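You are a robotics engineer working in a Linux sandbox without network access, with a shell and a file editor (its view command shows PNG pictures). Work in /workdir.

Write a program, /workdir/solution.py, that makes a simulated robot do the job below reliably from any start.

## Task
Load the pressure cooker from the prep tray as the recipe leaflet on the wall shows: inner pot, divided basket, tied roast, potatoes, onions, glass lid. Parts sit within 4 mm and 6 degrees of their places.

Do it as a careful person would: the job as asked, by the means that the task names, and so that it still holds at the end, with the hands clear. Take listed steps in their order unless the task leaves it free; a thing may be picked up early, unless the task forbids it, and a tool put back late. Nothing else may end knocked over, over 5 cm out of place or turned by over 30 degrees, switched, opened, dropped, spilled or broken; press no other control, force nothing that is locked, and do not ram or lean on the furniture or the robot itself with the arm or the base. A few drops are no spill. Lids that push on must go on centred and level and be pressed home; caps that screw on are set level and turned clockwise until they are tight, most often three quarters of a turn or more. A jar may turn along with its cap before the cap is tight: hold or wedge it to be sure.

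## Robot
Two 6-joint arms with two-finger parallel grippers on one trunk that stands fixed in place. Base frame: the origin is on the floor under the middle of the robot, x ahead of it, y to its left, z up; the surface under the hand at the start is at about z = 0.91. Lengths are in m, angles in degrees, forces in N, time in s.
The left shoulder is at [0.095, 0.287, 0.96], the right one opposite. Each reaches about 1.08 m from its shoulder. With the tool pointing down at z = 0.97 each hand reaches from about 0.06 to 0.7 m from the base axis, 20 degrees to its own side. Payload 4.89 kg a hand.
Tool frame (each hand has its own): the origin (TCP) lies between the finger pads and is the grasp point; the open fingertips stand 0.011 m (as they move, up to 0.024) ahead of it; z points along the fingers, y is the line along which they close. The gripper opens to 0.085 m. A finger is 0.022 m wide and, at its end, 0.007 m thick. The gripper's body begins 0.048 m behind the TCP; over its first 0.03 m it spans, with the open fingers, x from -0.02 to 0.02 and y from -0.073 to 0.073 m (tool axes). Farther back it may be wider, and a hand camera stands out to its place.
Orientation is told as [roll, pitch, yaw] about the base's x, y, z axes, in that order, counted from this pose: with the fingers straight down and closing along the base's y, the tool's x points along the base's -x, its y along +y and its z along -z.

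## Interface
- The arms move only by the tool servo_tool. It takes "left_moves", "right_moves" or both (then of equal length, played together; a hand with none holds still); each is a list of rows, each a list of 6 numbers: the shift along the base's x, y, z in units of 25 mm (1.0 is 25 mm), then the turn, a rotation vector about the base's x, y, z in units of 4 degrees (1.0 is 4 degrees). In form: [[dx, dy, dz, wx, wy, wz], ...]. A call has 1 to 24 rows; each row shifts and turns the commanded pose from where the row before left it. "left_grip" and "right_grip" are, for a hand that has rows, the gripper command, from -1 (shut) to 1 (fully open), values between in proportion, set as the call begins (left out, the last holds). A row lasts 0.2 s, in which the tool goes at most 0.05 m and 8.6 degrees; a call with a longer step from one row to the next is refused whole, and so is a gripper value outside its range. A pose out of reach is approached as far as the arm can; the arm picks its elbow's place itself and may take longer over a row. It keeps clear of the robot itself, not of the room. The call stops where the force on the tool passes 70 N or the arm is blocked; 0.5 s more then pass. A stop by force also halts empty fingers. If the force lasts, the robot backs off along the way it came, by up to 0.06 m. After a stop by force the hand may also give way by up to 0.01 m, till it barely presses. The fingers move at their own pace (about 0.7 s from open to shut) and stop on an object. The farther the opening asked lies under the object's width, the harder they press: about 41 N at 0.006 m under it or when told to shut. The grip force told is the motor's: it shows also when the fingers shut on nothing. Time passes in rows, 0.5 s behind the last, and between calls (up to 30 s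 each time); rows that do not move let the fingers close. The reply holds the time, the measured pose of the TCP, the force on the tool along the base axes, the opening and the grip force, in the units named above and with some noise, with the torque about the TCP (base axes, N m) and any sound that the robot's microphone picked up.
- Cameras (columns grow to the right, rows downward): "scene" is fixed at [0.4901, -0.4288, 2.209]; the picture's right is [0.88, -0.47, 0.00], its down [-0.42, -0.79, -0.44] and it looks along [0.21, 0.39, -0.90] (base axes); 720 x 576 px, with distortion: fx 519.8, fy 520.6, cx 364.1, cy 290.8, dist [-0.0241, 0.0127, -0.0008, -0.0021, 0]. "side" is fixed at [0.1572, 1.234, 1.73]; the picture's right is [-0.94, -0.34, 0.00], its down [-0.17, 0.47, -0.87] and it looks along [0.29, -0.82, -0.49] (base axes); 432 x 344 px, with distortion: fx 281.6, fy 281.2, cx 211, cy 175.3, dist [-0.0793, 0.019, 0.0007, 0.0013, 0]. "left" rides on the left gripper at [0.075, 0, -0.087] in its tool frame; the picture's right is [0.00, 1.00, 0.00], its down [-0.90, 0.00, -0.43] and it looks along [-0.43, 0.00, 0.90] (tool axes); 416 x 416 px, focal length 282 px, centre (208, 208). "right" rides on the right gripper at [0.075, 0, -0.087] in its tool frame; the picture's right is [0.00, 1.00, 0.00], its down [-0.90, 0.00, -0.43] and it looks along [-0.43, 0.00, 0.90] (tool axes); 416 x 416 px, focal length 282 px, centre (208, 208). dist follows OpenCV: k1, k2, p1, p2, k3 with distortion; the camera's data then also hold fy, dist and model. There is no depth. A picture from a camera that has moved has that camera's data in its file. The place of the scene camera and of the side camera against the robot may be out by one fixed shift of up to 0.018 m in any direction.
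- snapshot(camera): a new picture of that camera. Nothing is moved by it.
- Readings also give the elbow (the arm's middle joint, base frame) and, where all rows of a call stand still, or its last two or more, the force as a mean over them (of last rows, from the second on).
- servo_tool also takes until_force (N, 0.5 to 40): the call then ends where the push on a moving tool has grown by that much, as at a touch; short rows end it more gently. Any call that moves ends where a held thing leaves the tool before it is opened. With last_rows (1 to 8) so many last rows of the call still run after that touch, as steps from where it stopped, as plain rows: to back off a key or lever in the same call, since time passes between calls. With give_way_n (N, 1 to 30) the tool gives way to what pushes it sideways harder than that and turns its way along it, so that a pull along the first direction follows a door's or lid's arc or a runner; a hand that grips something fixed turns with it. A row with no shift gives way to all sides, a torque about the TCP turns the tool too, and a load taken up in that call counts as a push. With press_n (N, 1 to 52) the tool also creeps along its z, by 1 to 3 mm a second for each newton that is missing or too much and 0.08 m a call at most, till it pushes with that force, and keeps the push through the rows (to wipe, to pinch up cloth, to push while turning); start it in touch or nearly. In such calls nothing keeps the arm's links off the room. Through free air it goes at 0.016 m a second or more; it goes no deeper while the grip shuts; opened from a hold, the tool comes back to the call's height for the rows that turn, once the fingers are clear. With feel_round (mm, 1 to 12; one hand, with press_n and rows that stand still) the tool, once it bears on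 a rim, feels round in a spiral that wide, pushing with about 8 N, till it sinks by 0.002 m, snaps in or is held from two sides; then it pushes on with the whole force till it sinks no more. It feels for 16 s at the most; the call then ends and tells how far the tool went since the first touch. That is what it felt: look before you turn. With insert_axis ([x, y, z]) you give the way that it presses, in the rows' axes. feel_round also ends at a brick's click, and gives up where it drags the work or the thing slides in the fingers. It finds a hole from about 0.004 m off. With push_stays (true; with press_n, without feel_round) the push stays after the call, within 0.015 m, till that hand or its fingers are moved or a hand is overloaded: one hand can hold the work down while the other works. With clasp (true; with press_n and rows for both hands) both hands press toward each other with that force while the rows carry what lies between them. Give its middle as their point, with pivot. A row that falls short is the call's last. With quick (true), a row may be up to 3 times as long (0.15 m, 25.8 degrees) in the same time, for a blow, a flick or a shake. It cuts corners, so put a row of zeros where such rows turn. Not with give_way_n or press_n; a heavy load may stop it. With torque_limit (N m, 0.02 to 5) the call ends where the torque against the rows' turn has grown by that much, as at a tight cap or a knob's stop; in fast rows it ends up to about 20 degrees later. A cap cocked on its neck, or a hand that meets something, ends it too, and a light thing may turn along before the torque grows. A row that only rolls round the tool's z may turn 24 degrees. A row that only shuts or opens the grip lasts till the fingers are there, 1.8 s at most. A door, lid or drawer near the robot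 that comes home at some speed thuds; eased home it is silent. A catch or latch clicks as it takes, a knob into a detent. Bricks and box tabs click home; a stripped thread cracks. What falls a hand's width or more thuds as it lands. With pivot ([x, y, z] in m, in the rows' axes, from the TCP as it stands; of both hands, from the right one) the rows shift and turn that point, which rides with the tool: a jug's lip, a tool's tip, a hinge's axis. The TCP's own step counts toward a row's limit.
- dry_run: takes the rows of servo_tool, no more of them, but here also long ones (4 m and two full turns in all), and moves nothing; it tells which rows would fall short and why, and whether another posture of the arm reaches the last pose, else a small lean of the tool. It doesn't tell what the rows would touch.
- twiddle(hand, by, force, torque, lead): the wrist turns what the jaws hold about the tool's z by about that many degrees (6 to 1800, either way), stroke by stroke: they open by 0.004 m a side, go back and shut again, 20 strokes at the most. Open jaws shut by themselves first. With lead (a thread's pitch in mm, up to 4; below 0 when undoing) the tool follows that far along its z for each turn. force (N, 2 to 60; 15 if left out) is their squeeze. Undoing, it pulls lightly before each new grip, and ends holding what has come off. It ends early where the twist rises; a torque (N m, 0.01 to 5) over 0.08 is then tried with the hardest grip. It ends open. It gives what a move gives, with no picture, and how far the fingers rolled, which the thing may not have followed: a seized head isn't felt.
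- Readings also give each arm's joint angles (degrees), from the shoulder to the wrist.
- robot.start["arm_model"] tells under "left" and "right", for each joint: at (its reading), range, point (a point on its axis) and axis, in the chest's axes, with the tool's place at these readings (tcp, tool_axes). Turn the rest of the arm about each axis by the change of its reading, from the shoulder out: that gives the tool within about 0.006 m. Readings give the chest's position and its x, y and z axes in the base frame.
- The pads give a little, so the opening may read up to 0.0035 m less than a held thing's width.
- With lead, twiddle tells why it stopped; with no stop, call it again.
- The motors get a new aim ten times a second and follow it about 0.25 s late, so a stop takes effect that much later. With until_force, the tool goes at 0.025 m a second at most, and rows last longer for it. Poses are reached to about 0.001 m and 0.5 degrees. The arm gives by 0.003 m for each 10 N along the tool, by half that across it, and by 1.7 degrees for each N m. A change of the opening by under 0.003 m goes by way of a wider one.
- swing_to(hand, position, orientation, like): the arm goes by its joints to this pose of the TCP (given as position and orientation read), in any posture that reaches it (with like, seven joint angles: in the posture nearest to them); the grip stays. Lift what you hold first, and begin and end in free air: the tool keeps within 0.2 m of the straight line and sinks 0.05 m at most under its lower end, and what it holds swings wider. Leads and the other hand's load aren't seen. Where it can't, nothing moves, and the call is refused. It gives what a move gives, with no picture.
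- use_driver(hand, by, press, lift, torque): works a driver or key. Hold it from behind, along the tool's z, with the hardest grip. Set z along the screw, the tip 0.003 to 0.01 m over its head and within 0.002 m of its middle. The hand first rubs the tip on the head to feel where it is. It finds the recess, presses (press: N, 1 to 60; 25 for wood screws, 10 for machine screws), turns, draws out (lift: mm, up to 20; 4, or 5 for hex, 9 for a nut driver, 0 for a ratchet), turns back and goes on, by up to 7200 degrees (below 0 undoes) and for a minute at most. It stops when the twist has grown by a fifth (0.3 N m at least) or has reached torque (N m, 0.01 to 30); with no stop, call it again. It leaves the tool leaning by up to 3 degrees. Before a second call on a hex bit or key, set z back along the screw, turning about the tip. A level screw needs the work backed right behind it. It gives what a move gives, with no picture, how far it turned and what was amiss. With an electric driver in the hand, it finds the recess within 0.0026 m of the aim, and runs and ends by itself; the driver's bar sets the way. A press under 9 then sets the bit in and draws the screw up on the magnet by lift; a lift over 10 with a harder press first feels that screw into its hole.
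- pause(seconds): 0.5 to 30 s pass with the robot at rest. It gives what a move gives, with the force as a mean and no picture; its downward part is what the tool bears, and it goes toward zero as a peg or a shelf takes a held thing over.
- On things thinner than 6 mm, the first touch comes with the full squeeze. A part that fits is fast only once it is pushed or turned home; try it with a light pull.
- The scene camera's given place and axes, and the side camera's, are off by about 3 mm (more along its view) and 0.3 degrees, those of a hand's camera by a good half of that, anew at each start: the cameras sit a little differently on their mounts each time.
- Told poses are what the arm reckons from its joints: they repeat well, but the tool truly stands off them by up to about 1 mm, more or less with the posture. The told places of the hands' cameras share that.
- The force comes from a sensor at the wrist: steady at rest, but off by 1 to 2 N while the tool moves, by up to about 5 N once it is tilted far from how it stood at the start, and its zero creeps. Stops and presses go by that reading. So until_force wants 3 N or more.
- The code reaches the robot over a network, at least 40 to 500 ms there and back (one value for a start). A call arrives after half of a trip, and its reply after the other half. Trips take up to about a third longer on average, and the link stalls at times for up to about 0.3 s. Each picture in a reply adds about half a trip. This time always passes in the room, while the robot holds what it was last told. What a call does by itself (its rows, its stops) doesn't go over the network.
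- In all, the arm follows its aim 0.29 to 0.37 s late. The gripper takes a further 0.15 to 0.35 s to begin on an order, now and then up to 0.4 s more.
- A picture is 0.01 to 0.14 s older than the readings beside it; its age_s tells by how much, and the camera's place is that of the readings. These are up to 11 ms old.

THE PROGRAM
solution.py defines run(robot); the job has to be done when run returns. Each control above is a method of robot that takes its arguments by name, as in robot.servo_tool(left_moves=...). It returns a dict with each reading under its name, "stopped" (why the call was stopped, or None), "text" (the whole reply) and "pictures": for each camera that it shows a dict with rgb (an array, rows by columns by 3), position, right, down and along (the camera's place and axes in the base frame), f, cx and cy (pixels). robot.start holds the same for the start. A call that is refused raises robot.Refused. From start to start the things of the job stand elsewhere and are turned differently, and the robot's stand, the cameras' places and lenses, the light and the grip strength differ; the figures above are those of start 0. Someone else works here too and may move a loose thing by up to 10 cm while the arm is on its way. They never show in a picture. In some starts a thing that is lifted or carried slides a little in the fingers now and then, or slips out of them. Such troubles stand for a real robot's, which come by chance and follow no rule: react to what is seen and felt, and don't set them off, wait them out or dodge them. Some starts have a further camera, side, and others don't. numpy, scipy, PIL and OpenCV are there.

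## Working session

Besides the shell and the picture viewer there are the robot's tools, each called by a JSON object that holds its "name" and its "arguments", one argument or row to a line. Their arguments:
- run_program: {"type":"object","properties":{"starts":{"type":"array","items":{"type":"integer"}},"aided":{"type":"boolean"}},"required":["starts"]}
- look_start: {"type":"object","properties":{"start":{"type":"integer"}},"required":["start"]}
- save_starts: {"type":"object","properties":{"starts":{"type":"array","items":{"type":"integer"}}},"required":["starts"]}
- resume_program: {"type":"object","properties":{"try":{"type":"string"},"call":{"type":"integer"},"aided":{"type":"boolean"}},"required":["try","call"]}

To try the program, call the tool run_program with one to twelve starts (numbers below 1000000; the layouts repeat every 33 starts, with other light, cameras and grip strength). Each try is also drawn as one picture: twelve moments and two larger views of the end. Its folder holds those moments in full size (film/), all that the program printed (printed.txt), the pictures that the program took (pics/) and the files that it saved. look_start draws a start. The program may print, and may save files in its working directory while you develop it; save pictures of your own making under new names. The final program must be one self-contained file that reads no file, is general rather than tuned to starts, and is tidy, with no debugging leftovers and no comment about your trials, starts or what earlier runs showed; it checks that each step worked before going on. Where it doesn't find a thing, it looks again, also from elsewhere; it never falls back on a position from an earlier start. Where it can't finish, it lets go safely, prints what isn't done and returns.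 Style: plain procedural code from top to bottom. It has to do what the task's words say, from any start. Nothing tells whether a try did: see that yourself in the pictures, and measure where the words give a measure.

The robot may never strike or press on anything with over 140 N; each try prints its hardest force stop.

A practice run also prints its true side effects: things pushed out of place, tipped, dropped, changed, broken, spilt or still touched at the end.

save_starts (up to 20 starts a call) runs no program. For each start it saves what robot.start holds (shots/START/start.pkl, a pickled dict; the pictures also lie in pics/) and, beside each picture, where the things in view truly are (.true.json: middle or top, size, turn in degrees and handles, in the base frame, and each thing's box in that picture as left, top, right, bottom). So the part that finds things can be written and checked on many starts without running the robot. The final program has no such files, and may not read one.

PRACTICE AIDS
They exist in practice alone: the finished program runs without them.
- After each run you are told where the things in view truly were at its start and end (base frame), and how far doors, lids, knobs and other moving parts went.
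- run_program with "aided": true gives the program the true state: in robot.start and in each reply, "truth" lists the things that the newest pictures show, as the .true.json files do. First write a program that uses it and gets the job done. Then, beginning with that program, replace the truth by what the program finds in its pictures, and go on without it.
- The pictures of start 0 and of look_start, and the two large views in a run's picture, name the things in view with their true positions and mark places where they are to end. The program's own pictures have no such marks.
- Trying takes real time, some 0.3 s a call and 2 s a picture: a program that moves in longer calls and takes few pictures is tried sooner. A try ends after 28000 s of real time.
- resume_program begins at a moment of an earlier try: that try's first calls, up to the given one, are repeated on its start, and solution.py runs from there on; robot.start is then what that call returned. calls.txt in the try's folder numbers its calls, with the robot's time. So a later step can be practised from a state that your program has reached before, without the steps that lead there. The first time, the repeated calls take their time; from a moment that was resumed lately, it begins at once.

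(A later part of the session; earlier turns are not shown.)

{"name": "run_program", "arguments": {
  "starts": [1,3,4,6,8,10,13,17,21,24,27,31],
  "aided": true
}}

```text
start 1: the program ran to its end; ended at 152 s after 62 calls; force stops 0; side effects: none; picture: runs/011_start1/film.png
truly, at the start (base frame, m): inner pot middle [0.428, 0.713, 0.992], turned -81.0 degrees; roasting basket middle [0.416, 0.45, 0.977], turned 93.0 degrees; basket divider middle [0.408, 0.224, 0.955], turned -89.0 degrees; basket divider middle [0.409, 0.179, 0.955], turned -89.0 degrees; tied roast middle [0.409, 0.106, 0.942], turned 3.0 degrees; red potato middle [0.365, 0.021, 0.935], turned -89.0 degrees; white onion middle [0.455, 0.022, 0.936], turned -89.0 degrees; red potato middle [0.459, -0.052, 0.935], turned -92.0 degrees; white onion middle [0.455, -0.279, 0.932], turned -137.0 degrees; glass lid middle [0.705, 0.656, 0.935], turned -90.0 degrees; plus key middle [0.557, 0.321, 1.068], slid to -0.0 (shut 0.0, open 0.002); prep tray middle [0.409, 0.194, 0.921], turned -89.0 degrees; minus key middle [0.56, 0.409, 1.068], slid to -0.0 (shut 0.0, open 0.002); rice paddle middle [0.568, -0.063, 0.915], turned -87.0 degrees; steam key middle [0.557, 0.329, 1.022], slid to -0.0 (shut 0.0, open 0.002); meat key middle [0.558, 0.365, 1.022], slid to -0.0 (shut 0.0, open 0.002)
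truly, at the end (base frame, m): inner pot middle [0.714, 0.36, 1.078], turned -81.0 degrees; roasting basket middle [0.407, 0.452, 0.977], turned 93.0 degrees; basket divider middle [0.408, 0.224, 0.955], turned -89.0 degrees; basket divider middle [0.409, 0.179, 0.955], turned -89.0 degrees; tied roast middle [0.409, 0.106, 0.942], turned 3.0 degrees; red potato middle [0.365, 0.021, 0.935], turned -89.0 degrees; white onion middle [0.455, 0.022, 0.936], turned -89.0 degrees; red potato middle [0.459, -0.052, 0.935], turned -92.0 degrees; white onion middle [0.455, -0.279, 0.932], turned -137.0 degrees; glass lid middle [0.705, 0.656, 0.935], turned -90.0 degrees; prep tray middle [0.409, 0.194, 0.921], turned -89.0 degrees; pressure cooker middle [0.715, 0.36, 1.031], turned -92.0 degrees
truly, parts that move: plus key slides from 0 (shut) to 2 (open) mm: -0 at the start, -0 to -0 on the way, -0 at the end; minus key slides from 0 (shut) to 2 (open) mm: -0 at the start, -0 to -0 on the way, -0 at the end; steam key slides from 0 (shut) to 2 (open) mm: -0 at the start, -0 to -0 on the way, -0 at the end; meat key slides from 0 (shut) to 2 (open) mm: -0 at the start, -0 to -0 on the way, -0 at the end; rice key slides from 0 (shut) to 2 (open) mm: -0 at the start, -0 to -0 on the way, -0 at the end; warm key slides from 0 (shut) to 2 (open) mm: -0 at the start, -0 to -0 on the way, -0 at the end; box near outer flap turns from 0 (shut) to 150 (open) degrees: 6.4 at the start, 6.4 to 6.4 on the way, 6.4 at the end; box front inner flap turns from 0 (shut) to 150 (open) degrees: -0 at the start, -0 to -0 on the way, -0 at the end
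RuntimeError('lost')

start 3: the program ran to its end; ended at 697 s after 323 calls; force stops 0; side effects: none; picture: runs/011_start3/film.png
truly, at the start (base frame, m): inner pot middle [0.48, 0.415, 0.992], turned -82.0 degrees; roasting basket middle [0.418, 0.085, 0.979], turned 24.0 degrees; basket divider middle [0.45, -0.063, 0.955], turned -90.0 degrees; basket divider middle [0.45, -0.108, 0.955], turned -90.0 degrees; tied roast middle [0.45, -0.181, 0.942], turned 2.0 degrees; red potato middle [0.405, -0.266, 0.935], turned -90.0 degrees; white onion middle [0.495, -0.265, 0.936], turned -90.0 degrees; red potato middle [0.524, -0.476, 0.931], turned -32.0 degrees; white onion middle [0.496, -0.333, 0.936], turned -20.0 degrees; glass lid middle [0.754, 0.356, 0.935], turned -90.0 degrees; minus key middle [0.61, 0.109, 1.068], slid to -0.0 (shut 0.0, open 0.002); plus key middle [0.607, 0.022, 1.068], slid to -0.0 (shut 0.0, open 0.002); rice key middle [0.61, 0.101, 1.022], slid to -0.0 (shut 0.0, open 0.002); meat key middle [0.608, 0.066, 1.022], slid to -0.0 (shut 0.0, open 0.002); steam key middle [0.607, 0.03, 1.022], slid to -0.0 (shut 0.0, open 0.002); sear key middle [0.61, 0.101, 0.993], slid to -0.0 (shut 0.0, open 0.002)
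truly, at the end (base frame, m): inner pot middle [0.761, 0.059, 1.078], turned -81.0 degrees; roasting basket middle [0.76, 0.06, 1.065], turned 88.0 degrees; basket divider middle [0.761, 0.095, 1.055], turned -92.0 degrees; basket divider middle [0.758, 0.025, 1.055], turned -92.0 degrees; tied roast middle [0.747, 0.063, 1.042], turned -3.0 degrees; red potato middle [0.781, -0.007, 1.035], turned -162.0 degrees; white onion middle [0.787, 0.128, 1.036], turned 48.0 degrees; red potato middle [0.726, -0.003, 1.035], turned -140.0 degrees; white onion middle [0.734, 0.12, 1.038], turned 95.0 degrees; glass lid middle [0.764, 0.06, 1.185], turned -92.0 degrees; box front inner flap middle [0.788, 0.688, 1.255], turned to -0.0 degrees (shut 0.0, open 150.0); box near outer flap middle [0.84, 0.555, 1.27], turned to 6.4 degrees (shut 0.0, open 150.0)
truly, parts that move: minus key slides from 0 (shut) to 2 (open) mm: -0 at the start, -0 to -0 on the way, -0 at the end; plus key slides from 0 (shut) to 2 (open) mm: -0 at the start, -0 to -0 on the way, -0 at the end; rice key slides from 0 (shut) to 2 (open) mm: -0 at the start, -0 to -0 on the way, -0 at the end; meat key slides from 0 (shut) to 2 (open) mm: -0 at the start, -0 to -0 on the way, -0 at the end; steam key slides from 0 (shut) to 2 (open) mm: -0 at the start, -0 to -0 on the way, -0 at the end; sear key slides from 0 (shut) to 2 (open) mm: -0 at the start, -0 to -0 on the way, -0 at the end; box front inner flap turns from 0 (shut) to 150 (open) degrees: -0 at the start, -0 to -0 on the way, -0 at the end; box near outer flap turns from 0 (shut) to 150 (open) degrees: 6.4 at the start, 6.4 to 6.4 on the way, 6.4 at the end

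start 4: the program ran to its end; ended at 501 s after 265 calls; force stops 0; side effects: none; picture: runs/011_start4/film.png
truly, at the start (base frame, m): inner pot middle [0.48, 0.715, 0.992], turned -82.0 degrees; roasting basket middle [0.465, 0.345, 0.979], turned -90.0 degrees; basket divider middle [0.465, 0.205, 0.955], turned -90.0 degrees; basket divider middle [0.465, 0.16, 0.955], turned -90.0 degrees; tied roast middle [0.465, 0.087, 0.942], turned 2.0 degrees; red potato middle [0.42, 0.003, 0.935], turned -90.0 degrees; white onion middle [0.51, 0.003, 0.936], turned -90.0 degrees; red potato middle [0.34, -0.099, 0.932], turned 15.0 degrees; white onion middle [0.478, -0.177, 0.932], turned -68.0 degrees; glass lid middle [0.755, 0.656, 0.935], turned -90.0 degrees; minus key middle [0.61, 0.409, 1.068], slid to -0.0 (shut 0.0, open 0.002); plus key middle [0.607, 0.321, 1.068], slid to -0.0 (shut 0.0, open 0.002); rice key middle [0.61, 0.401, 1.022], slid to -0.0 (shut 0.0, open 0.002); meat key middle [0.608, 0.365, 1.022], slid to -0.0 (shut 0.0, open 0.002); steam key middle [0.607, 0.329, 1.022], slid to -0.0 (shut 0.0, open 0.002); sear key middle [0.61, 0.401, 0.993], slid to -0.0 (shut 0.0, open 0.002)
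truly, at the end (base frame, m): inner pot middle [0.763, 0.359, 1.078], turned -81.0 degrees; roasting basket middle [0.766, 0.36, 1.065], turned -92.0 degrees; basket divider middle [0.767, 0.396, 1.055], turned -92.0 degrees; basket divider middle [0.765, 0.325, 1.055], turned -92.0 degrees; tied roast middle [0.753, 0.363, 1.042], turned 0.0 degrees; red potato middle [0.789, 0.291, 1.035], turned -161.0 degrees; white onion middle [0.792, 0.426, 1.036], turned -23.0 degrees; red potato middle [0.736, 0.294, 1.036], turned -97.0 degrees; white onion middle [0.746, 0.428, 1.036], turned 40.0 degrees; glass lid middle [0.764, 0.36, 1.184], turned -92.0 degrees
truly, parts that move: minus key slides from 0 (shut) to 2 (open) mm: -0 at the start, -0 to -0 on the way, -0 at the end; plus key slides from 0 (shut) to 2 (open) mm: -0 at the start, -0 to -0 on the way, -0 at the end; rice key slides from 0 (shut) to 2 (open) mm: -0 at the start, -0 to -0 on the way, -0 at the end; meat key slides from 0 (shut) to 2 (open) mm: -0 at the start, -0 to -0 on the way, -0 at the end; steam key slides from 0 (shut) to 2 (open) mm: -0 at the start, -0 to -0 on the way, -0 at the end; sear key slides from 0 (shut) to 2 (open) mm: -0 at the start, -0 to -0 on the way, -0 at the end; slow key slides from 0 (shut) to 2 (open) mm: -0 at the start, -0 to -0 on the way, -0 at the end; pot sensor slides from 0 (shut) to 4 (open) mm: -0 at the start, -0 to 4 on the way, 4 at the end

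start 6: the program ran to its end; ended at 559 s after 282 calls; force stops 0; side effects: none; picture: runs/011_start6/film.png
truly, at the start (base frame, m): inner pot middle [0.589, 0.668, 0.992], turned -88.0 degrees; roasting basket middle [0.554, 0.394, 0.977], turned -5.0 degrees; basket divider middle [0.556, 0.144, 0.955], turned -91.0 degrees; basket divider middle [0.555, 0.099, 0.955], turned -91.0 degrees; tied roast middle [0.554, 0.026, 0.942], turned 1.0 degrees; red potato middle [0.508, -0.057, 0.935], turned -91.0 degrees; white onion middle [0.598, -0.058, 0.936], turned -91.0 degrees; red potato middle [0.601, -0.276, 0.931], turned -3.0 degrees; white onion middle [0.598, -0.126, 0.936], turned -21.0 degrees; glass lid middle [0.854, 0.606, 0.935], turned -90.0 degrees; minus key middle [0.71, 0.359, 1.068], slid to -0.0 (shut 0.0, open 0.002); plus key middle [0.707, 0.272, 1.068], slid to -0.0 (shut 0.0, open 0.002); meat key middle [0.708, 0.316, 1.022], slid to -0.0 (shut 0.0, open 0.002); rice key middle [0.71, 0.351, 1.022], slid to -0.0 (shut 0.0, open 0.002); steam key middle [0.707, 0.28, 1.022], slid to -0.0 (shut 0.0, open 0.002); slow key middle [0.708, 0.316, 0.993], slid to -0.0 (shut 0.0, open 0.002)
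truly, at the end (base frame, m): inner pot middle [0.862, 0.311, 1.078], turned -88.0 degrees; roasting basket middle [0.86, 0.31, 1.065], turned -92.0 degrees; basket divider middle [0.861, 0.345, 1.055], turned -92.0 degrees; basket divider middle [0.858, 0.275, 1.055], turned -92.0 degrees; tied roast middle [0.845, 0.313, 1.042], turned -3.0 degrees; red potato middle [0.881, 0.243, 1.035], turned -162.0 degrees; white onion middle [0.888, 0.377, 1.036], turned 48.0 degrees; red potato middle [0.835, 0.244, 1.035], turned -118.0 degrees; white onion middle [0.835, 0.377, 1.038], turned 87.0 degrees; glass lid middle [0.865, 0.31, 1.184], turned -92.0 degrees; minus key middle [0.71, 0.359, 1.068], slid to -0.0 (shut 0.0, open 0.002)
truly, parts that move: minus key slides from 0 (shut) to 2 (open) mm: -0 at the start, -0 to -0 on the way, -0 at the end; plus key slides from 0 (shut) to 2 (open) mm: -0 at the start, -0 to -0 on the way, -0 at the end; meat key slides from 0 (shut) to 2 (open) mm: -0 at the start, -0 to -0 on the way, -0 at the end; rice key slides from 0 (shut) to 2 (open) mm: -0 at the start, -0 to -0 on the way, -0 at the end; steam key slides from 0 (shut) to 2 (open) mm: -0 at the start, -0 to -0 on the way, -0 at the end; slow key slides from 0 (shut) to 2 (open) mm: -0 at the start, -0 to -0 on the way, -0 at the end; warm key slides from 0 (shut) to 2 (open) mm: -0 at the start, -0 to -0 on the way, -0 at the end; box near outer flap turns from 0 (shut) to 150 (open) degrees: 6.4 at the start, 6.4 to 6.4 on the way, 6.4 at the end

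start 8: the program ran to its end; ended at 132 s after 68 calls; force stops 0; side effects: inner pot is still touched; picture: runs/011_start8/film.png
truly, at the start (base frame, m): inner pot middle [0.528, 0.451, 0.992], turned -83.0 degrees; roasting basket middle [0.508, 0.097, 0.979], turned -90.0 degrees; basket divider middle [0.509, -0.043, 0.955], turned -90.0 degrees; basket divider middle [0.509, -0.088, 0.955], turned -90.0 degrees; tied roast middle [0.509, -0.161, 0.942], turned 2.0 degrees; red potato middle [0.465, -0.246, 0.935], turned -90.0 degrees; white onion middle [0.555, -0.245, 0.936], turned -90.0 degrees; red potato middle [0.472, -0.45, 0.931], turned -170.0 degrees; white onion middle [0.585, -0.46, 0.932], turned -1.0 degrees; glass lid middle [0.804, 0.406, 0.935], turned -90.0 degrees; plus key middle [0.657, 0.072, 1.068], slid to -0.0 (shut 0.0, open 0.002); minus key middle [0.66, 0.159, 1.068], slid to -0.0 (shut 0.0, open 0.002); meat key middle [0.658, 0.116, 1.022], slid to -0.0 (shut 0.0, open 0.002); steam key middle [0.657, 0.08, 1.022], slid to -0.0 (shut 0.0, open 0.002); rice key middle [0.66, 0.151, 1.022], slid to -0.0 (shut 0.0, open 0.002); slow key middle [0.658, 0.116, 0.993], slid to -0.0 (shut 0.0, open 0.002)
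truly, at the end (base frame, m): inner pot middle [0.34, 0.162, 1.078], turned 53.0 degrees; roasting basket middle [0.35, 0.132, 0.964], turned 67.0 degrees; basket divider middle [0.509, -0.043, 0.955], turned -90.0 degrees; basket divider middle [0.509, -0.088, 0.955], turned -90.0 degrees; tied roast middle [0.509, -0.161, 0.942], turned 2.0 degrees; red potato middle [0.465, -0.246, 0.935], turned -90.0 degrees; white onion middle [0.555, -0.245, 0.936], turned -90.0 degrees; red potato middle [0.472, -0.45, 0.931], turned -170.0 degrees; white onion middle [0.585, -0.46, 0.932], turned -1.0 degrees; glass lid middle [0.804, 0.406, 0.935], turned -90.0 degrees; rice key middle [0.66, 0.151, 1.022], slid to -0.0 (shut 0.0, open 0.002); meat key middle [0.658, 0.116, 1.022], slid to -0.0 (shut 0.0, open 0.002); sear key middle [0.66, 0.151, 0.993], slid to -0.0 (shut 0.0, open 0.002); slow key middle [0.658, 0.116, 0.993], slid to -0.0 (shut 0.0, open 0.002); prep tray middle [0.509, -0.073, 0.921], turned -90.0 degrees; steam key middle [0.657, 0.08, 1.022], slid to -0.0 (shut 0.0, open 0.002)
truly, parts that move: plus key slides from 0 (shut) to 2 (open) mm: -0 at the start, -0 to -0 on the way, -0 at the end; minus key slides from 0 (shut) to 2 (open) mm: -0 at the start, -0 to -0 on the way, -0 at the end; meat key slides from 0 (shut) to 2 (open) mm: -0 at the start, -0 to -0 on the way, -0 at the end; steam key slides from 0 (shut) to 2 (open) mm: -0 at the start, -0 to -0 on the way, -0 at the end; rice key slides from 0 (shut) to 2 (open) mm: -0 at the start, -0 to -0 on the way, -0 at the end; slow key slides from 0 (shut) to 2 (open) mm: -0 at the start, -0 to -0 on the way, -0 at the end; box front inner flap turns from 0 (shut) to 150 (open) degrees: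 -0 at the start, -0 to -0 on the way, -0 at the end; box near outer flap turns from 0 (shut) to 150 (open) degrees: 6.4 at the start, 6.4 to 6.4 on the way, 6.4 at the end
RuntimeError('lost')

start 10: the program ran to its end; ended at 527 s after 266 calls; force stops 0; side effects: none; picture: runs/011_start10/film.png
truly, at the start (base frame, m): inner pot middle [0.436, 0.61, 0.992], turned -85.0 degrees; roasting basket middle [0.379, 0.36, 0.977], turned 114.0 degrees; basket divider middle [0.4, 0.114, 0.955], turned -91.0 degrees; basket divider middle [0.399, 0.069, 0.955], turned -91.0 degrees; tied roast middle [0.374, 0.003, 0.942], turned 177.0 degrees; red potato middle [0.351, -0.086, 0.935], turned -91.0 degrees; white onion middle [0.441, -0.089, 0.936], turned -91.0 degrees; red potato middle [0.312, -0.171, 0.935], turned -108.0 degrees; white onion middle [0.446, -0.272, 0.932], turned 44.0 degrees; glass lid middle [0.704, 0.556, 0.935], turned -90.0 degrees; minus key middle [0.56, 0.309, 1.068], slid to -0.0 (shut 0.0, open 0.002); plus key middle [0.557, 0.222, 1.068], slid to -0.0 (shut 0.0, open 0.002); rice paddle middle [0.568, -0.162, 0.915], turned -87.0 degrees; beef roast middle [0.679, -0.394, 0.94]; rice key middle [0.56, 0.301, 1.022], slid to -0.0 (shut 0.0, open 0.002); meat key middle [0.558, 0.266, 1.022], slid to -0.0 (shut 0.0, open 0.002)
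truly, at the end (base frame, m): inner pot middle [0.712, 0.259, 1.078], turned -81.0 degrees; roasting basket middle [0.716, 0.258, 1.065], turned 88.0 degrees; basket divider middle [0.717, 0.293, 1.055], turned -92.0 degrees; basket divider middle [0.714, 0.223, 1.055], turned -92.0 degrees; tied roast middle [0.702, 0.261, 1.042], turned 177.0 degrees; red potato middle [0.74, 0.189, 1.035], turned 170.0 degrees; white onion middle [0.744, 0.325, 1.036], turned -25.0 degrees; red potato middle [0.688, 0.193, 1.035], turned 144.0 degrees; white onion middle [0.695, 0.324, 1.036], turned 153.0 degrees; glass lid middle [0.715, 0.26, 1.184], turned -92.0 degrees; rice key middle [0.56, 0.301, 1.022], slid to -0.0 (shut 0.0, open 0.002); meat key middle [0.558, 0.266, 1.022], slid to -0.0 (shut 0.0, open 0.002); sear key middle [0.56, 0.301, 0.993], slid to -0.0 (shut 0.0, open 0.002)
truly, parts that move: minus key slides from 0 (shut) to 2 (open) mm: -0 at the start, -0 to -0 on the way, -0 at the end; plus key slides from 0 (shut) to 2 (open) mm: -0 at the start, -0 to -0 on the way, -0 at the end; rice key slides from 0 (shut) to 2 (open) mm: -0 at the start, -0 to -0 on the way, -0 at the end; meat key slides from 0 (shut) to 2 (open) mm: -0 at the start, -0 to -0 on the way, -0 at the end; steam key slides from 0 (shut) to 2 (open) mm: -0 at the start, -0 to -0 on the way, -0 at the end; sear key slides from 0 (shut) to 2 (open) mm: -0 at the start, -0 to -0 on the way, -0 at the end; box front inner flap turns from 0 (shut) to 150 (open) degrees: -0 at the start, -0 to -0 on the way, -0 at the end; box near outer flap turns from 0 (shut) to 150 (open) degrees: 6.4 at the start, 6.4 to 6.4 on the way, 6.4 at the end

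start 13: the program ran to its end; ended at 562 s after 267 calls; force stops 0; side effects: none; picture: runs/011_start13/film.png
truly, at the start (base frame, m): inner pot middle [0.48, 0.745, 0.992], turned 173.0 degrees; roasting basket middle [0.475, 0.469, 0.977], turned 94.0 degrees; basket divider middle [0.465, 0.255, 0.955], turned -90.0 degrees; basket divider middle [0.465, 0.21, 0.955], turned -90.0 degrees; tied roast middle [0.465, 0.137, 0.942], turned 2.0 degrees; red potato middle [0.42, 0.053, 0.935], turned -90.0 degrees; white onion middle [0.51, 0.053, 0.936], turned -90.0 degrees; red potato middle [0.387, -0.117, 0.932], turned 107.0 degrees; white onion middle [0.515, -0.106, 0.932], turned 2.0 degrees; glass lid middle [0.755, 0.706, 0.935], turned -90.0 degrees; prep tray middle [0.465, 0.225, 0.921], turned -90.0 degrees; rice paddle middle [0.618, -0.013, 0.915], turned -87.0 degrees; plus key middle [0.607, 0.371, 1.068], slid to -0.0 (shut 0.0, open 0.002); minus key middle [0.61, 0.459, 1.068], slid to -0.0 (shut 0.0, open 0.002); steam key middle [0.607, 0.379, 1.022], slid to -0.0 (shut 0.0, open 0.002); meat key middle [0.608, 0.415, 1.022], slid to -0.0 (shut 0.0, open 0.002)
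truly, at the end (base frame, m): inner pot middle [0.763, 0.41, 1.078], turned 171.0 degrees; roasting basket middle [0.767, 0.41, 1.065], turned 87.0 degrees; basket divider middle [0.768, 0.445, 1.055], turned -93.0 degrees; basket divider middle [0.765, 0.375, 1.055], turned -93.0 degrees; tied roast middle [0.753, 0.41, 1.042], turned -2.0 degrees; red potato middle [0.794, 0.345, 1.035], turned -165.0 degrees; white onion middle [0.794, 0.476, 1.036], turned -25.0 degrees; red potato middle [0.747, 0.342, 1.036], turned 93.0 degrees; white onion middle [0.747, 0.478, 1.036], turned 119.0 degrees; glass lid middle [0.765, 0.41, 1.184], turned -92.0 degrees; rice key middle [0.61, 0.451, 1.022], slid to -0.0 (shut 0.0, open 0.002); meat key middle [0.608, 0.415, 1.022], slid to -0.0 (shut 0.0, open 0.002); steam key middle [0.607, 0.379, 1.022], slid to -0.0 (shut 0.0, open 0.002); warm key middle [0.607, 0.379, 0.993], slid to -0.0 (shut 0.0, open 0.002); cancel key middle [0.609, 0.441, 0.961], slid to -0.0 (shut 0.0, open 0.002)
truly, parts that move: plus key slides from 0 (shut) to 2 (open) mm: -0 at the start, -0 to -0 on the way, -0 at the end; minus key slides from 0 (shut) to 2 (open) mm: -0 at the start, -0 to -0 on the way, -0 at the end; steam key slides from 0 (shut) to 2 (open) mm: -0 at the start, -0 to -0 on the way, -0 at the end; meat key slides from 0 (shut) to 2 (open) mm: -0 at the start, -0 to -0 on the way, -0 at the end; rice key slides from 0 (shut) to 2 (open) mm: -0 at the start, -0 to -0 on the way, -0 at the end; warm key slides from 0 (shut) to 2 (open) mm: -0 at the start, -0 to -0 on the way, -0 at the end; sear key slides from 0 (shut) to 2 (open) mm: -0 at the start, -0 to -0 on the way, -0 at the end; slow key slides from 0 (shut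) to 2 (open) mm: -0 at the start, -0 to -0 on the way, -0 at the end

start 17: the program ran to its end; ended at 544 s after 263 calls; force stops 0; side effects: none; picture: runs/011_start17/film.png
truly, at the start (base frame, m): inner pot middle [0.482, 0.698, 0.992], turned -7.0 degrees; roasting basket middle [0.422, 0.423, 0.977], turned -91.0 degrees; basket divider middle [0.465, 0.205, 0.955], turned -90.0 degrees; basket divider middle [0.465, 0.16, 0.955], turned -90.0 degrees; tied roast middle [0.465, 0.087, 0.942], turned 2.0 degrees; red potato middle [0.42, 0.003, 0.935], turned -90.0 degrees; white onion middle [0.51, 0.003, 0.936], turned -90.0 degrees; red potato middle [0.483, -0.186, 0.931], turned -32.0 degrees; white onion middle [0.487, -0.072, 0.936], turned 94.0 degrees; glass lid middle [0.755, 0.656, 0.935], turned -90.0 degrees; plus key middle [0.607, 0.321, 1.068], slid to -0.0 (shut 0.0, open 0.002); minus key middle [0.61, 0.409, 1.068], slid to -0.0 (shut 0.0, open 0.002); steam key middle [0.607, 0.329, 1.022], slid to -0.0 (shut 0.0, open 0.002); meat key middle [0.608, 0.365, 1.022], slid to -0.0 (shut 0.0, open 0.002); rice key middle [0.61, 0.401, 1.022], slid to -0.0 (shut 0.0, open 0.002); warm key middle [0.607, 0.329, 0.993], slid to -0.0 (shut 0.0, open 0.002)
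truly, at the end (base frame, m): inner pot middle [0.762, 0.36, 1.078], turned -9.0 degrees; roasting basket middle [0.765, 0.36, 1.065], turned -92.0 degrees; basket divider middle [0.766, 0.395, 1.055], turned -92.0 degrees; basket divider middle [0.763, 0.325, 1.055], turned -92.0 degrees; tied roast middle [0.748, 0.36, 1.042], turned -4.0 degrees; red potato middle [0.785, 0.294, 1.035], turned -160.0 degrees; white onion middle [0.793, 0.426, 1.036], turned -68.0 degrees; red potato middle [0.733, 0.299, 1.035], turned -146.0 degrees; white onion middle [0.743, 0.429, 1.036], turned -149.0 degrees; glass lid middle [0.764, 0.36, 1.185], turned -93.0 degrees; rice key middle [0.61, 0.401, 1.022], slid to -0.0 (shut 0.0, open 0.002); meat key middle [0.608, 0.365, 1.022], slid to -0.0 (shut 0.0, open 0.002); steam key middle [0.607, 0.329, 1.022], slid to -0.0 (shut 0.0, open 0.002); sear key middle [0.61, 0.401, 0.993], slid to -0.0 (shut 0.0, open 0.002); slow key middle [0.608, 0.365, 0.993], slid to -0.0 (shut 0.0, open 0.002); warm key middle [0.607, 0.329, 0.993], slid to -0.0 (shut 0.0, open 0.002)
truly, parts that move: plus key slides from 0 (shut) to 2 (open) mm: -0 at the start, -0 to -0 on the way, -0 at the end; minus key slides from 0 (shut) to 2 (open) mm: -0 at the start, -0 to -0 on the way, -0 at the end; steam key slides from 0 (shut) to 2 (open) mm: -0 at the start, -0 to -0 on the way, -0 at the end; meat key slides from 0 (shut) to 2 (open) mm: -0 at the start, -0 to -0 on the way, -0 at the end; rice key slides from 0 (shut) to 2 (open) mm: -0 at the start, -0 to -0 on the way, -0 at the end; warm key slides from 0 (shut) to 2 (open) mm: -0 at the start, -0 to -0 on the way, -0 at the end; sear key slides from 0 (shut) to 2 (open) mm: -0 at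 the start, -0 to -0 on the way, -0 at the end; slow key slides from 0 (shut) to 2 (open) mm: -0 at the start, -0 to -0 on the way, -0 at the end

start 21: the program ran to its end; ended at 674 s after 321 calls; force stops 0; side effects: none; picture: runs/011_start21/film.png
truly, at the start (base frame, m): inner pot middle [0.53, 0.465, 0.992], turned -82.0 degrees; roasting basket middle [0.482, 0.218, 0.977], turned -91.0 degrees; basket divider middle [0.515, -0.045, 0.955], turned -90.0 degrees; basket divider middle [0.515, -0.09, 0.955], turned -90.0 degrees; tied roast middle [0.515, -0.163, 0.942], turned 2.0 degrees; red potato middle [0.47, -0.247, 0.935], turned -90.0 degrees; white onion middle [0.56, -0.247, 0.936], turned -90.0 degrees; red potato middle [0.469, -0.426, 0.931], turned -68.0 degrees; white onion middle [0.56, -0.315, 0.936], turned -20.0 degrees; glass lid middle [0.804, 0.406, 0.935], turned -90.0 degrees; minus key middle [0.66, 0.159, 1.068], slid to -0.0 (shut 0.0, open 0.002); plus key middle [0.657, 0.072, 1.068], slid to -0.0 (shut 0.0, open 0.002); prep tray middle [0.515, -0.075, 0.921], turned -90.0 degrees; meat key middle [0.658, 0.116, 1.022], slid to -0.0 (shut 0.0, open 0.002); rice key middle [0.66, 0.151, 1.022], slid to -0.0 (shut 0.0, open 0.002); steam key middle [0.657, 0.08, 1.022], slid to -0.0 (shut 0.0, open 0.002)
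truly, at the end (base frame, m): inner pot middle [0.81, 0.109, 1.078], turned -81.0 degrees; roasting basket middle [0.809, 0.111, 1.065], turned -91.0 degrees; basket divider middle [0.81, 0.146, 1.055], turned -91.0 degrees; basket divider middle [0.81, 0.076, 1.055], turned -91.0 degrees; tied roast middle [0.794, 0.113, 1.042], turned 1.0 degrees; red potato middle [0.832, 0.043, 1.035], turned -158.0 degrees; white onion middle [0.835, 0.179, 1.036], turned 45.0 degrees; red potato middle [0.781, 0.044, 1.035], turned 177.0 degrees; white onion middle [0.781, 0.175, 1.036], turned 94.0 degrees; glass lid middle [0.815, 0.111, 1.185], turned -92.0 degrees
truly, parts that move: minus key slides from 0 (shut) to 2 (open) mm: -0 at the start, -0 to -0 on the way, -0 at the end; plus key slides from 0 (shut) to 2 (open) mm: -0 at the start, -0 to -0 on the way, -0 at the end; meat key slides from 0 (shut) to 2 (open) mm: -0 at the start, -0 to -0 on the way, -0 at the end; rice key slides from 0 (shut) to 2 (open) mm: -0 at the start, -0 to -0 on the way, -0 at the end; steam key slides from 0 (shut) to 2 (open) mm: -0 at the start, -0 to -0 on the way, -0 at the end; slow key slides from 0 (shut) to 2 (open) mm: -0 at the start, -0 to -0 on the way, -0 at the end; box front inner flap turns from 0 (shut) to 150 (open) degrees: -0 at the start, -0 to -0 on the way, -0 at the end; box near outer flap turns from 0 (shut) to 150 (open) degrees: 6.4 at the start, 6.4 to 6.4 on the way, 6.4 at the end

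start 24: the program ran to its end; ended at 54 s after 27 calls; force stops 0; side effects: none; picture: runs/011_start24/film.png
truly, at the start (base frame, m): inner pot middle [0.428, 0.459, 0.992], turned -175.0 degrees; roasting basket middle [0.46, 0.143, 0.977], turned -80.0 degrees; basket divider middle [0.465, -0.095, 0.955], turned -90.0 degrees; basket divider middle [0.465, -0.14, 0.955], turned -90.0 degrees; tied roast middle [0.465, -0.213, 0.942], turned 2.0 degrees; red potato middle [0.42, -0.297, 0.935], turned -90.0 degrees; white onion middle [0.522, -0.51, 0.932], turned 121.0 degrees; red potato middle [0.427, -0.519, 0.931], turned -171.0 degrees; white onion middle [0.532, -0.317, 0.936], turned 142.0 degrees; glass lid middle [0.754, 0.356, 0.935], turned -90.0 degrees; plus key middle [0.607, 0.022, 1.068], slid to -0.0 (shut 0.0, open 0.002); minus key middle [0.61, 0.109, 1.068], slid to -0.0 (shut 0.0, open 0.002); steam key middle [0.607, 0.03, 1.022], slid to -0.0 (shut 0.0, open 0.002); meat key middle [0.608, 0.066, 1.022], slid to -0.0 (shut 0.0, open 0.002); rice key middle [0.61, 0.101, 1.022], slid to -0.0 (shut 0.0, open 0.002); warm key middle [0.607, 0.03, 0.993], slid to -0.0 (shut 0.0, open 0.002)
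truly, at the end (base frame, m): inner pot middle [0.428, 0.459, 0.992], turned -175.0 degrees; roasting basket middle [0.46, 0.143, 0.977], turned -80.0 degrees; basket divider middle [0.465, -0.095, 0.955], turned -90.0 degrees; basket divider middle [0.465, -0.14, 0.955], turned -90.0 degrees; tied roast middle [0.465, -0.213, 0.942], turned 2.0 degrees; red potato middle [0.42, -0.297, 0.935], turned -90.0 degrees; white onion middle [0.522, -0.51, 0.932], turned 121.0 degrees; red potato middle [0.427, -0.519, 0.931], turned -171.0 degrees; white onion middle [0.532, -0.317, 0.936], turned 142.0 degrees; glass lid middle [0.754, 0.356, 0.935], turned -90.0 degrees
truly, parts that move: plus key slides from 0 (shut) to 2 (open) mm: -0 at the start, -0 to -0 on the way, -0 at the end; minus key slides from 0 (shut) to 2 (open) mm: -0 at the start, -0 to -0 on the way, -0 at the end; steam key slides from 0 (shut) to 2 (open) mm: -0 at the start, -0 to -0 on the way, -0 at the end; meat key slides from 0 (shut) to 2 (open) mm: -0 at the start, -0 to -0 on the way, -0 at the end; rice key slides from 0 (shut) to 2 (open) mm: -0 at the start, -0 to -0 on the way, -0 at the end; warm key slides from 0 (shut) to 2 (open) mm: -0 at the start, -0 to -0 on the way, -0 at the end; box front inner flap turns from 0 (shut) to 150 (open) degrees: -0 at the start, -0 to -0 on the way, -0 at the end; box near outer flap turns from 0 (shut) to 150 (open) degrees: 6.4 at the start, 6.4 to 6.4 on the way, 6.4 at the end
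RuntimeError('lost')

start 27: the program ran to its end; ended at 549 s after 265 calls; force stops 0; side effects: none; picture: runs/011_start27/film.png
truly, at the start (base frame, m): inner pot middle [0.48, 0.815, 0.992], turned -82.0 degrees; roasting basket middle [0.465, 0.445, 0.979], turned -90.0 degrees; basket divider middle [0.465, 0.305, 0.955], turned -90.0 degrees; basket divider middle [0.465, 0.26, 0.955], turned -90.0 degrees; tied roast middle [0.465, 0.187, 0.942], turned 2.0 degrees; red potato middle [0.42, 0.103, 0.935], turned -90.0 degrees; white onion middle [0.51, 0.103, 0.936], turned -90.0 degrees; red potato middle [0.363, -0.046, 0.931], turned -37.0 degrees; white onion middle [0.497, -0.057, 0.932], turned -16.0 degrees; glass lid middle [0.755, 0.756, 0.935], turned -90.0 degrees; plus key middle [0.607, 0.421, 1.068], slid to -0.0 (shut 0.0, open 0.002); rice paddle middle [0.618, 0.037, 0.915], turned -87.0 degrees; minus key middle [0.61, 0.509, 1.068], slid to -0.0 (shut 0.0, open 0.002); steam key middle [0.607, 0.429, 1.022], slid to -0.0 (shut 0.0, open 0.002); prep tray middle [0.465, 0.275, 0.921], turned -90.0 degrees; meat key middle [0.608, 0.465, 1.022], slid to -0.0 (shut 0.0, open 0.002)
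truly, at the end (base frame, m): inner pot middle [0.763, 0.46, 1.078], turned -81.0 degrees; roasting basket middle [0.767, 0.46, 1.065], turned -92.0 degrees; basket divider middle [0.768, 0.494, 1.055], turned -92.0 degrees; basket divider middle [0.767, 0.425, 1.055], turned -92.0 degrees; tied roast middle [0.752, 0.456, 1.042], turned -2.0 degrees; red potato middle [0.791, 0.392, 1.035], turned -160.0 degrees; white onion middle [0.793, 0.526, 1.036], turned -23.0 degrees; red potato middle [0.743, 0.399, 1.035], turned -141.0 degrees; white onion middle [0.744, 0.529, 1.036], turned 97.0 degrees; glass lid middle [0.763, 0.46, 1.184], turned -92.0 degrees; rice key middle [0.61, 0.501, 1.022], slid to -0.0 (shut 0.0, open 0.002); meat key middle [0.608, 0.465, 1.022], slid to -0.0 (shut 0.0, open 0.002); steam key middle [0.607, 0.429, 1.022], slid to -0.0 (shut 0.0, open 0.002); sear key middle [0.61, 0.501, 0.993], slid to -0.0 (shut 0.0, open 0.002); slow key middle [0.608, 0.465, 0.993], slid to -0.0 (shut 0.0, open 0.002); warm key middle [0.607, 0.429, 0.993], slid to -0.0 (shut 0.0, open 0.002)
truly, parts that move: plus key slides from 0 (shut) to 2 (open) mm: -0 at the start, -0 to -0 on the way, -0 at the end; minus key slides from 0 (shut) to 2 (open) mm: -0 at the start, -0 to -0 on the way, -0 at the end; steam key slides from 0 (shut) to 2 (open) mm: -0 at the start, -0 to -0 on the way, -0 at the end; meat key slides from 0 (shut) to 2 (open) mm: -0 at the start, -0 to -0 on the way, -0 at the end; rice key slides from 0 (shut) to 2 (open) mm: -0 at the start, -0 to -0 on the way, -0 at the end; warm key slides from 0 (shut) to 2 (open) mm: -0 at the start, -0 to -0 on the way, -0 at the end; slow key slides from 0 (shut) to 2 (open) mm: -0 at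 the start, -0 to -0 on the way, -0 at the end; pot sensor slides from 0 (shut) to 4 (open) mm: -0 at the start, -0 to 4 on the way, 4 at the end

start 31: the program ran to its end; ended at 618 s after 284 calls; force stops 0; side effects: none; picture: runs/011_start31/film.png
truly, at the start (base frame, m): inner pot middle [0.48, 0.665, 0.992], turned -82.0 degrees; roasting basket middle [0.459, 0.357, 0.979], turned -167.0 degrees; basket divider middle [0.465, 0.155, 0.955], turned -90.0 degrees; basket divider middle [0.465, 0.11, 0.955], turned -90.0 degrees; tied roast middle [0.465, 0.037, 0.942], turned 2.0 degrees; red potato middle [0.42, -0.047, 0.935], turned -90.0 degrees; white onion middle [0.51, -0.047, 0.936], turned -90.0 degrees; red potato middle [0.548, -0.265, 0.931], turned 3.0 degrees; white onion middle [0.469, -0.192, 0.932], turned 76.0 degrees; glass lid middle [0.755, 0.606, 0.935], turned -90.0 degrees; plus key middle [0.607, 0.271, 1.068], slid to -0.0 (shut 0.0, open 0.002); prep tray middle [0.465, 0.125, 0.921], turned -90.0 degrees; minus key middle [0.61, 0.359, 1.068], slid to -0.0 (shut 0.0, open 0.002); steam key middle [0.607, 0.279, 1.022], slid to -0.0 (shut 0.0, open 0.002); meat key middle [0.608, 0.315, 1.022], slid to -0.0 (shut 0.0, open 0.002); rice key middle [0.61, 0.351, 1.022], slid to -0.0 (shut 0.0, open 0.002)
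truly, at the end (base frame, m): inner pot middle [0.762, 0.31, 1.078], turned -81.0 degrees; roasting basket middle [0.766, 0.311, 1.065], turned -92.0 degrees; basket divider middle [0.767, 0.345, 1.055], turned -92.0 degrees; basket divider middle [0.765, 0.276, 1.055], turned -92.0 degrees; tied roast middle [0.764, 0.311, 1.042], turned -3.0 degrees; red potato middle [0.793, 0.245, 1.035], turned -159.0 degrees; white onion middle [0.793, 0.377, 1.036], turned -22.0 degrees; red potato middle [0.739, 0.247, 1.035], turned -107.0 degrees; white onion middle [0.744, 0.379, 1.036], turned -175.0 degrees; glass lid middle [0.765, 0.311, 1.184], turned -92.0 degrees; rice key middle [0.61, 0.351, 1.022], slid to -0.0 (shut 0.0, open 0.002); meat key middle [0.608, 0.315, 1.022], slid to -0.0 (shut 0.0, open 0.002); sear key middle [0.61, 0.351, 0.993], slid to -0.0 (shut 0.0, open 0.002); steam key middle [0.607, 0.279, 1.022], slid to -0.0 (shut 0.0, open 0.002)
truly, parts that move: plus key slides from 0 (shut) to 2 (open) mm: -0 at the start, -0 to -0 on the way, -0 at the end; minus key slides from 0 (shut) to 2 (open) mm: -0 at the start, -0 to -0 on the way, -0 at the end; steam key slides from 0 (shut) to 2 (open) mm: -0 at the start, -0 to -0 on the way, -0 at the end; meat key slides from 0 (shut) to 2 (open) mm: -0 at the start, -0 to -0 on the way, -0 at the end; rice key slides from 0 (shut) to 2 (open) mm: -0 at the start, -0 to -0 on the way, -0 at the end; warm key slides from 0 (shut) to 2 (open) mm: -0 at the start, -0 to -0 on the way, -0 at the end; box near outer flap turns from 0 (shut) to 150 (open) degrees: 6.4 at the start, 6.4 to 6.4 on the way, 6.4 at the end; box front inner flap turns from 0 (shut) to 150 (open) degrees: -0 at the start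, -0 to -0 on the way, -0 at the end
```

```bash
cd /workdir; for d in runs/011_*; do echo == $d; grep -E "RES|MOVED|LOST|Error" $d/notes.txt | cut -c1-140 | sed 's/   RES //; s/array//g; s/  */ /g' | tr '\n' ';'; echo; done
```

```text
== runs/011_start1
pot [-0.005 -0.001];pot nudged [-0.002 0. ];pot nudged [-0.001 0. ];LOST [('inner pot', [0.714, 0.36, 1.078], 0), ('roasting basket', [0.407, 0.452, 0.977], 2), ('basket divider', [0.408, 0.224, 0.955], 0), (; if S['now'][h+'_gripper_width']<0.004 or st and 'left the tool' in st: snap(h,'lost'); snap('scene','lost'); print('LOST',[(x['name'],x[;RuntimeError: lost;
== runs/011_start10
pot [-0.005 -0.001];pot nudged [-0.003 0. ];pot nudged [-0.002 -0.001];basket [ 0.001 -0.001] 0.0;divider [-0.0002 0.035 1.055 ] 0;divider [-0.0008 -0.035 1.055 ] 0;roast [-0.0141 0.0025 1.042 ] 177.0 0;MOVED;veg [([ 0.0244, -0.0672, 1.035 ])];veg [([-0.0257, -0.0659, 1.035 ]), ([ 0.0264, -0.0681, 1.035 ])];veg [([0.0227, 0.0668, 1.036 ])];veg [([-0.0233, 0.0652, 1.036 ]), ([0.0256, 0.0679, 1.036 ])];lid [0. 0. 0.032] -92.0 3;
== runs/011_start13
pot [-0.004 -0.001];pot nudged [-0.002 0. ];pot nudged [-0.002 0. ];basket [0.002 0. ] -1.0;divider [-0.0008 0.035 1.055 ] 0;divider [-0.0002 -0.0351 1.055 ] 0;roast [-0.014 -0.0007 1.042 ] -2.0 0;veg [([ 0.0304, -0.0635, 1.035 ])];veg [([-0.0164, -0.069 , 1.036 ]), ([ 0.0304, -0.0635, 1.035 ])];veg [([0.0235, 0.0673, 1.036 ])];veg [([-0.0235, 0.0669, 1.036 ]), ([0.0235, 0.0673, 1.036 ])];lid [0. 0. 0.032] -92.0 2;
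== runs/011_start17
pot [-0.005 -0.001];pot nudged [-0.003 0. ];pot nudged [-0.003 0. ];basket [0. 0.] 0.0;divider [-0.0002 0.035 1.055 ] 0;divider [-0.0008 -0.035 1.055 ] 0;roast [-0.017 -0.0006 1.042 ] -4.0 0;veg [([ 0.0223, -0.0653, 1.035 ])];veg [([-0.0299, -0.0621, 1.035 ]), ([ 0.0223, -0.0653, 1.035 ])];veg [([0.0227, 0.0658, 1.036 ])];veg [([-0.0244, 0.0682, 1.036 ]), ([0.0257, 0.0669, 1.036 ])];lid [-0.001 0. 0.033] -93.0 3;
== runs/011_start21
pot [-0.005 -0.001];pot nudged [-0.005 -0.001];pot nudged [-0.005 -0.001];basket [-0.006 0.001] 1.0;divider [0.0004 0.035 1.055 ] 0;divider [ 0.0016 -0.035 1.055 ] 0;roast [-0.015 0.0017 1.042 ] 1.0 0;veg [([ 0.0222, -0.0696, 1.035 ])];veg [([-0.0268, -0.0675, 1.035 ]), ([ 0.0242, -0.0676, 1.035 ])];veg [([0.0238, 0.0684, 1.036 ])];MOVED;veg [([-0.0291, 0.0635, 1.036 ]), ([0.0248, 0.0684, 1.036 ])];lid [0. 0.001 0.033] -92.0 3;
== runs/011_start24
LOST [('inner pot', [0.428, 0.459, 0.992], 0), ('roasting basket', [0.46, 0.143, 0.977], 2), ('basket divider', [0.465, -0.095, 0.955], 0), ; if S['now'][h+'_gripper_width']<0.004 or st and 'left the tool' in st: snap(h,'lost'); snap('scene','lost'); print('LOST',[(x['name'],x[;RuntimeError: lost;
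== runs/011_start27
pot [-0.005 -0.001];pot nudged [-0.002 0. ];pot nudged [-0.001 0. ];basket [0.002 0. ] 0.0;divider [-0.0002 0.034 1.055 ] 0;divider [ 0.0012 -0.035 1.055 ] 0;roast [-0.0149 -0.0045 1.042 ] -2.0 0;veg [([ 0.0233, -0.0662, 1.035 ])];veg [([-0.0219, -0.0618, 1.035 ]), ([ 0.0264, -0.0671, 1.035 ])];veg [([0.0237, 0.0669, 1.036 ])];veg [([-0.0254, 0.0682, 1.036 ]), ([0.0237, 0.0669, 1.036 ])];lid [-0.002 0. 0.032] -92.0 2;
== runs/011_start3
MOVED;pot [-0.005 -0.001];pot nudged [-0.003 -0.001];pot nudged [-0.003 -0.001];basket [-0.005 0. ] 0.0;divider [-0.0002 0.035 1.055 ] 0;divider [-0.0018 -0.0341 1.055 ] 0;roast [-0.0131 0.0025 1.042 ] -3.0 0;veg [([ 0.0233, -0.0662, 1.035 ])];veg [([-0.0318, -0.0641, 1.035 ]), ([ 0.0233, -0.0662, 1.035 ])];veg [([0.0246, 0.0689, 1.036 ])];veg [([-0.0281, 0.0591, 1.038 ]), ([0.0246, 0.0689, 1.036 ])];lid [-0.001 0. 0.033] -92.0 3;
== runs/011_start31
pot [-0.005 0. ];pot nudged [-0.004 0. ];pot nudged [-0.003 0. ];basket [0.001 0. ] 0.0;divider [-0.0002 0.035 1.055 ] 0;divider [ 0.0002 -0.034 1.055 ] 0;roast [-0.002 -0.0001 1.042 ] -3.0 0;veg [([ 0.0233, -0.0662, 1.035 ])];veg [([-0.0247, -0.0649, 1.035 ]), ([ 0.0293, -0.065 , 1.035 ])];veg [([0.0237, 0.0669, 1.036 ])];veg [([-0.0244, 0.0672, 1.036 ]), ([0.0237, 0.0669, 1.036 ])];lid [0. 0.001 0.032] -92.0 3;
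== runs/011_start4
pot [-0.003 0. ];pot nudged [-0.002 0. ];pot nudged [-0.002 0. ];basket [0.001 0. ] 0.0;divider [0.0008 0.035 1.055 ] 0;divider [ 0.0002 -0.035 1.055 ] 0;roast [-0.0131 0.0025 1.042 ] 0.0 0;veg [([ 0.0254, -0.0682, 1.035 ])];veg [([-0.0277, -0.067 , 1.036 ]), ([ 0.0254, -0.0682, 1.035 ])];veg [([0.0237, 0.0669, 1.036 ])];veg [([-0.0224, 0.0673, 1.036 ]), ([0.0237, 0.0669, 1.036 ])];lid [-0.001 0. 0.032] -92.0 2;
== runs/011_start6
pot [-0.004 0.001];pot nudged [-0.004 0.001];pot nudged [-0.004 0.001];basket [-0.005 0. ] 0.0;divider [-0.0002 0.035 1.055 ] 0;divider [ 0.0002 -0.035 1.055 ] 0;roast [-0.0151 0.0025 1.042 ] -3.0 0;veg [([ 0.0233, -0.0662, 1.035 ])];veg [([-0.0227, -0.0668, 1.035 ]), ([ 0.0233, -0.0662, 1.035 ])];veg [([0.0236, 0.0689, 1.036 ])];veg [([-0.0273, 0.0661, 1.038 ]), ([0.0256, 0.0679, 1.036 ])];lid [0. 0. 0.032] -92.0 3;
== runs/011_start8
pot [-0.315 -0.037];pot nudged [-0.315 -0.037];pot nudged [-0.315 -0.037];MOVED;MOVED;MOVED;LOST [('inner pot', [0.34, 0.162, 1.078], 52), ('roasting basket', [0.35, 0.132, 0.964], 18), ('basket divider', [0.509, -0.043, 0.955], 0),; if S['now'][h+'_gripper_width']<0.004 or st and 'left the tool' in st: snap(h,'lost'); snap('scene','lost'); print('LOST',[(x['name'],x[;RuntimeError: lost;
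```

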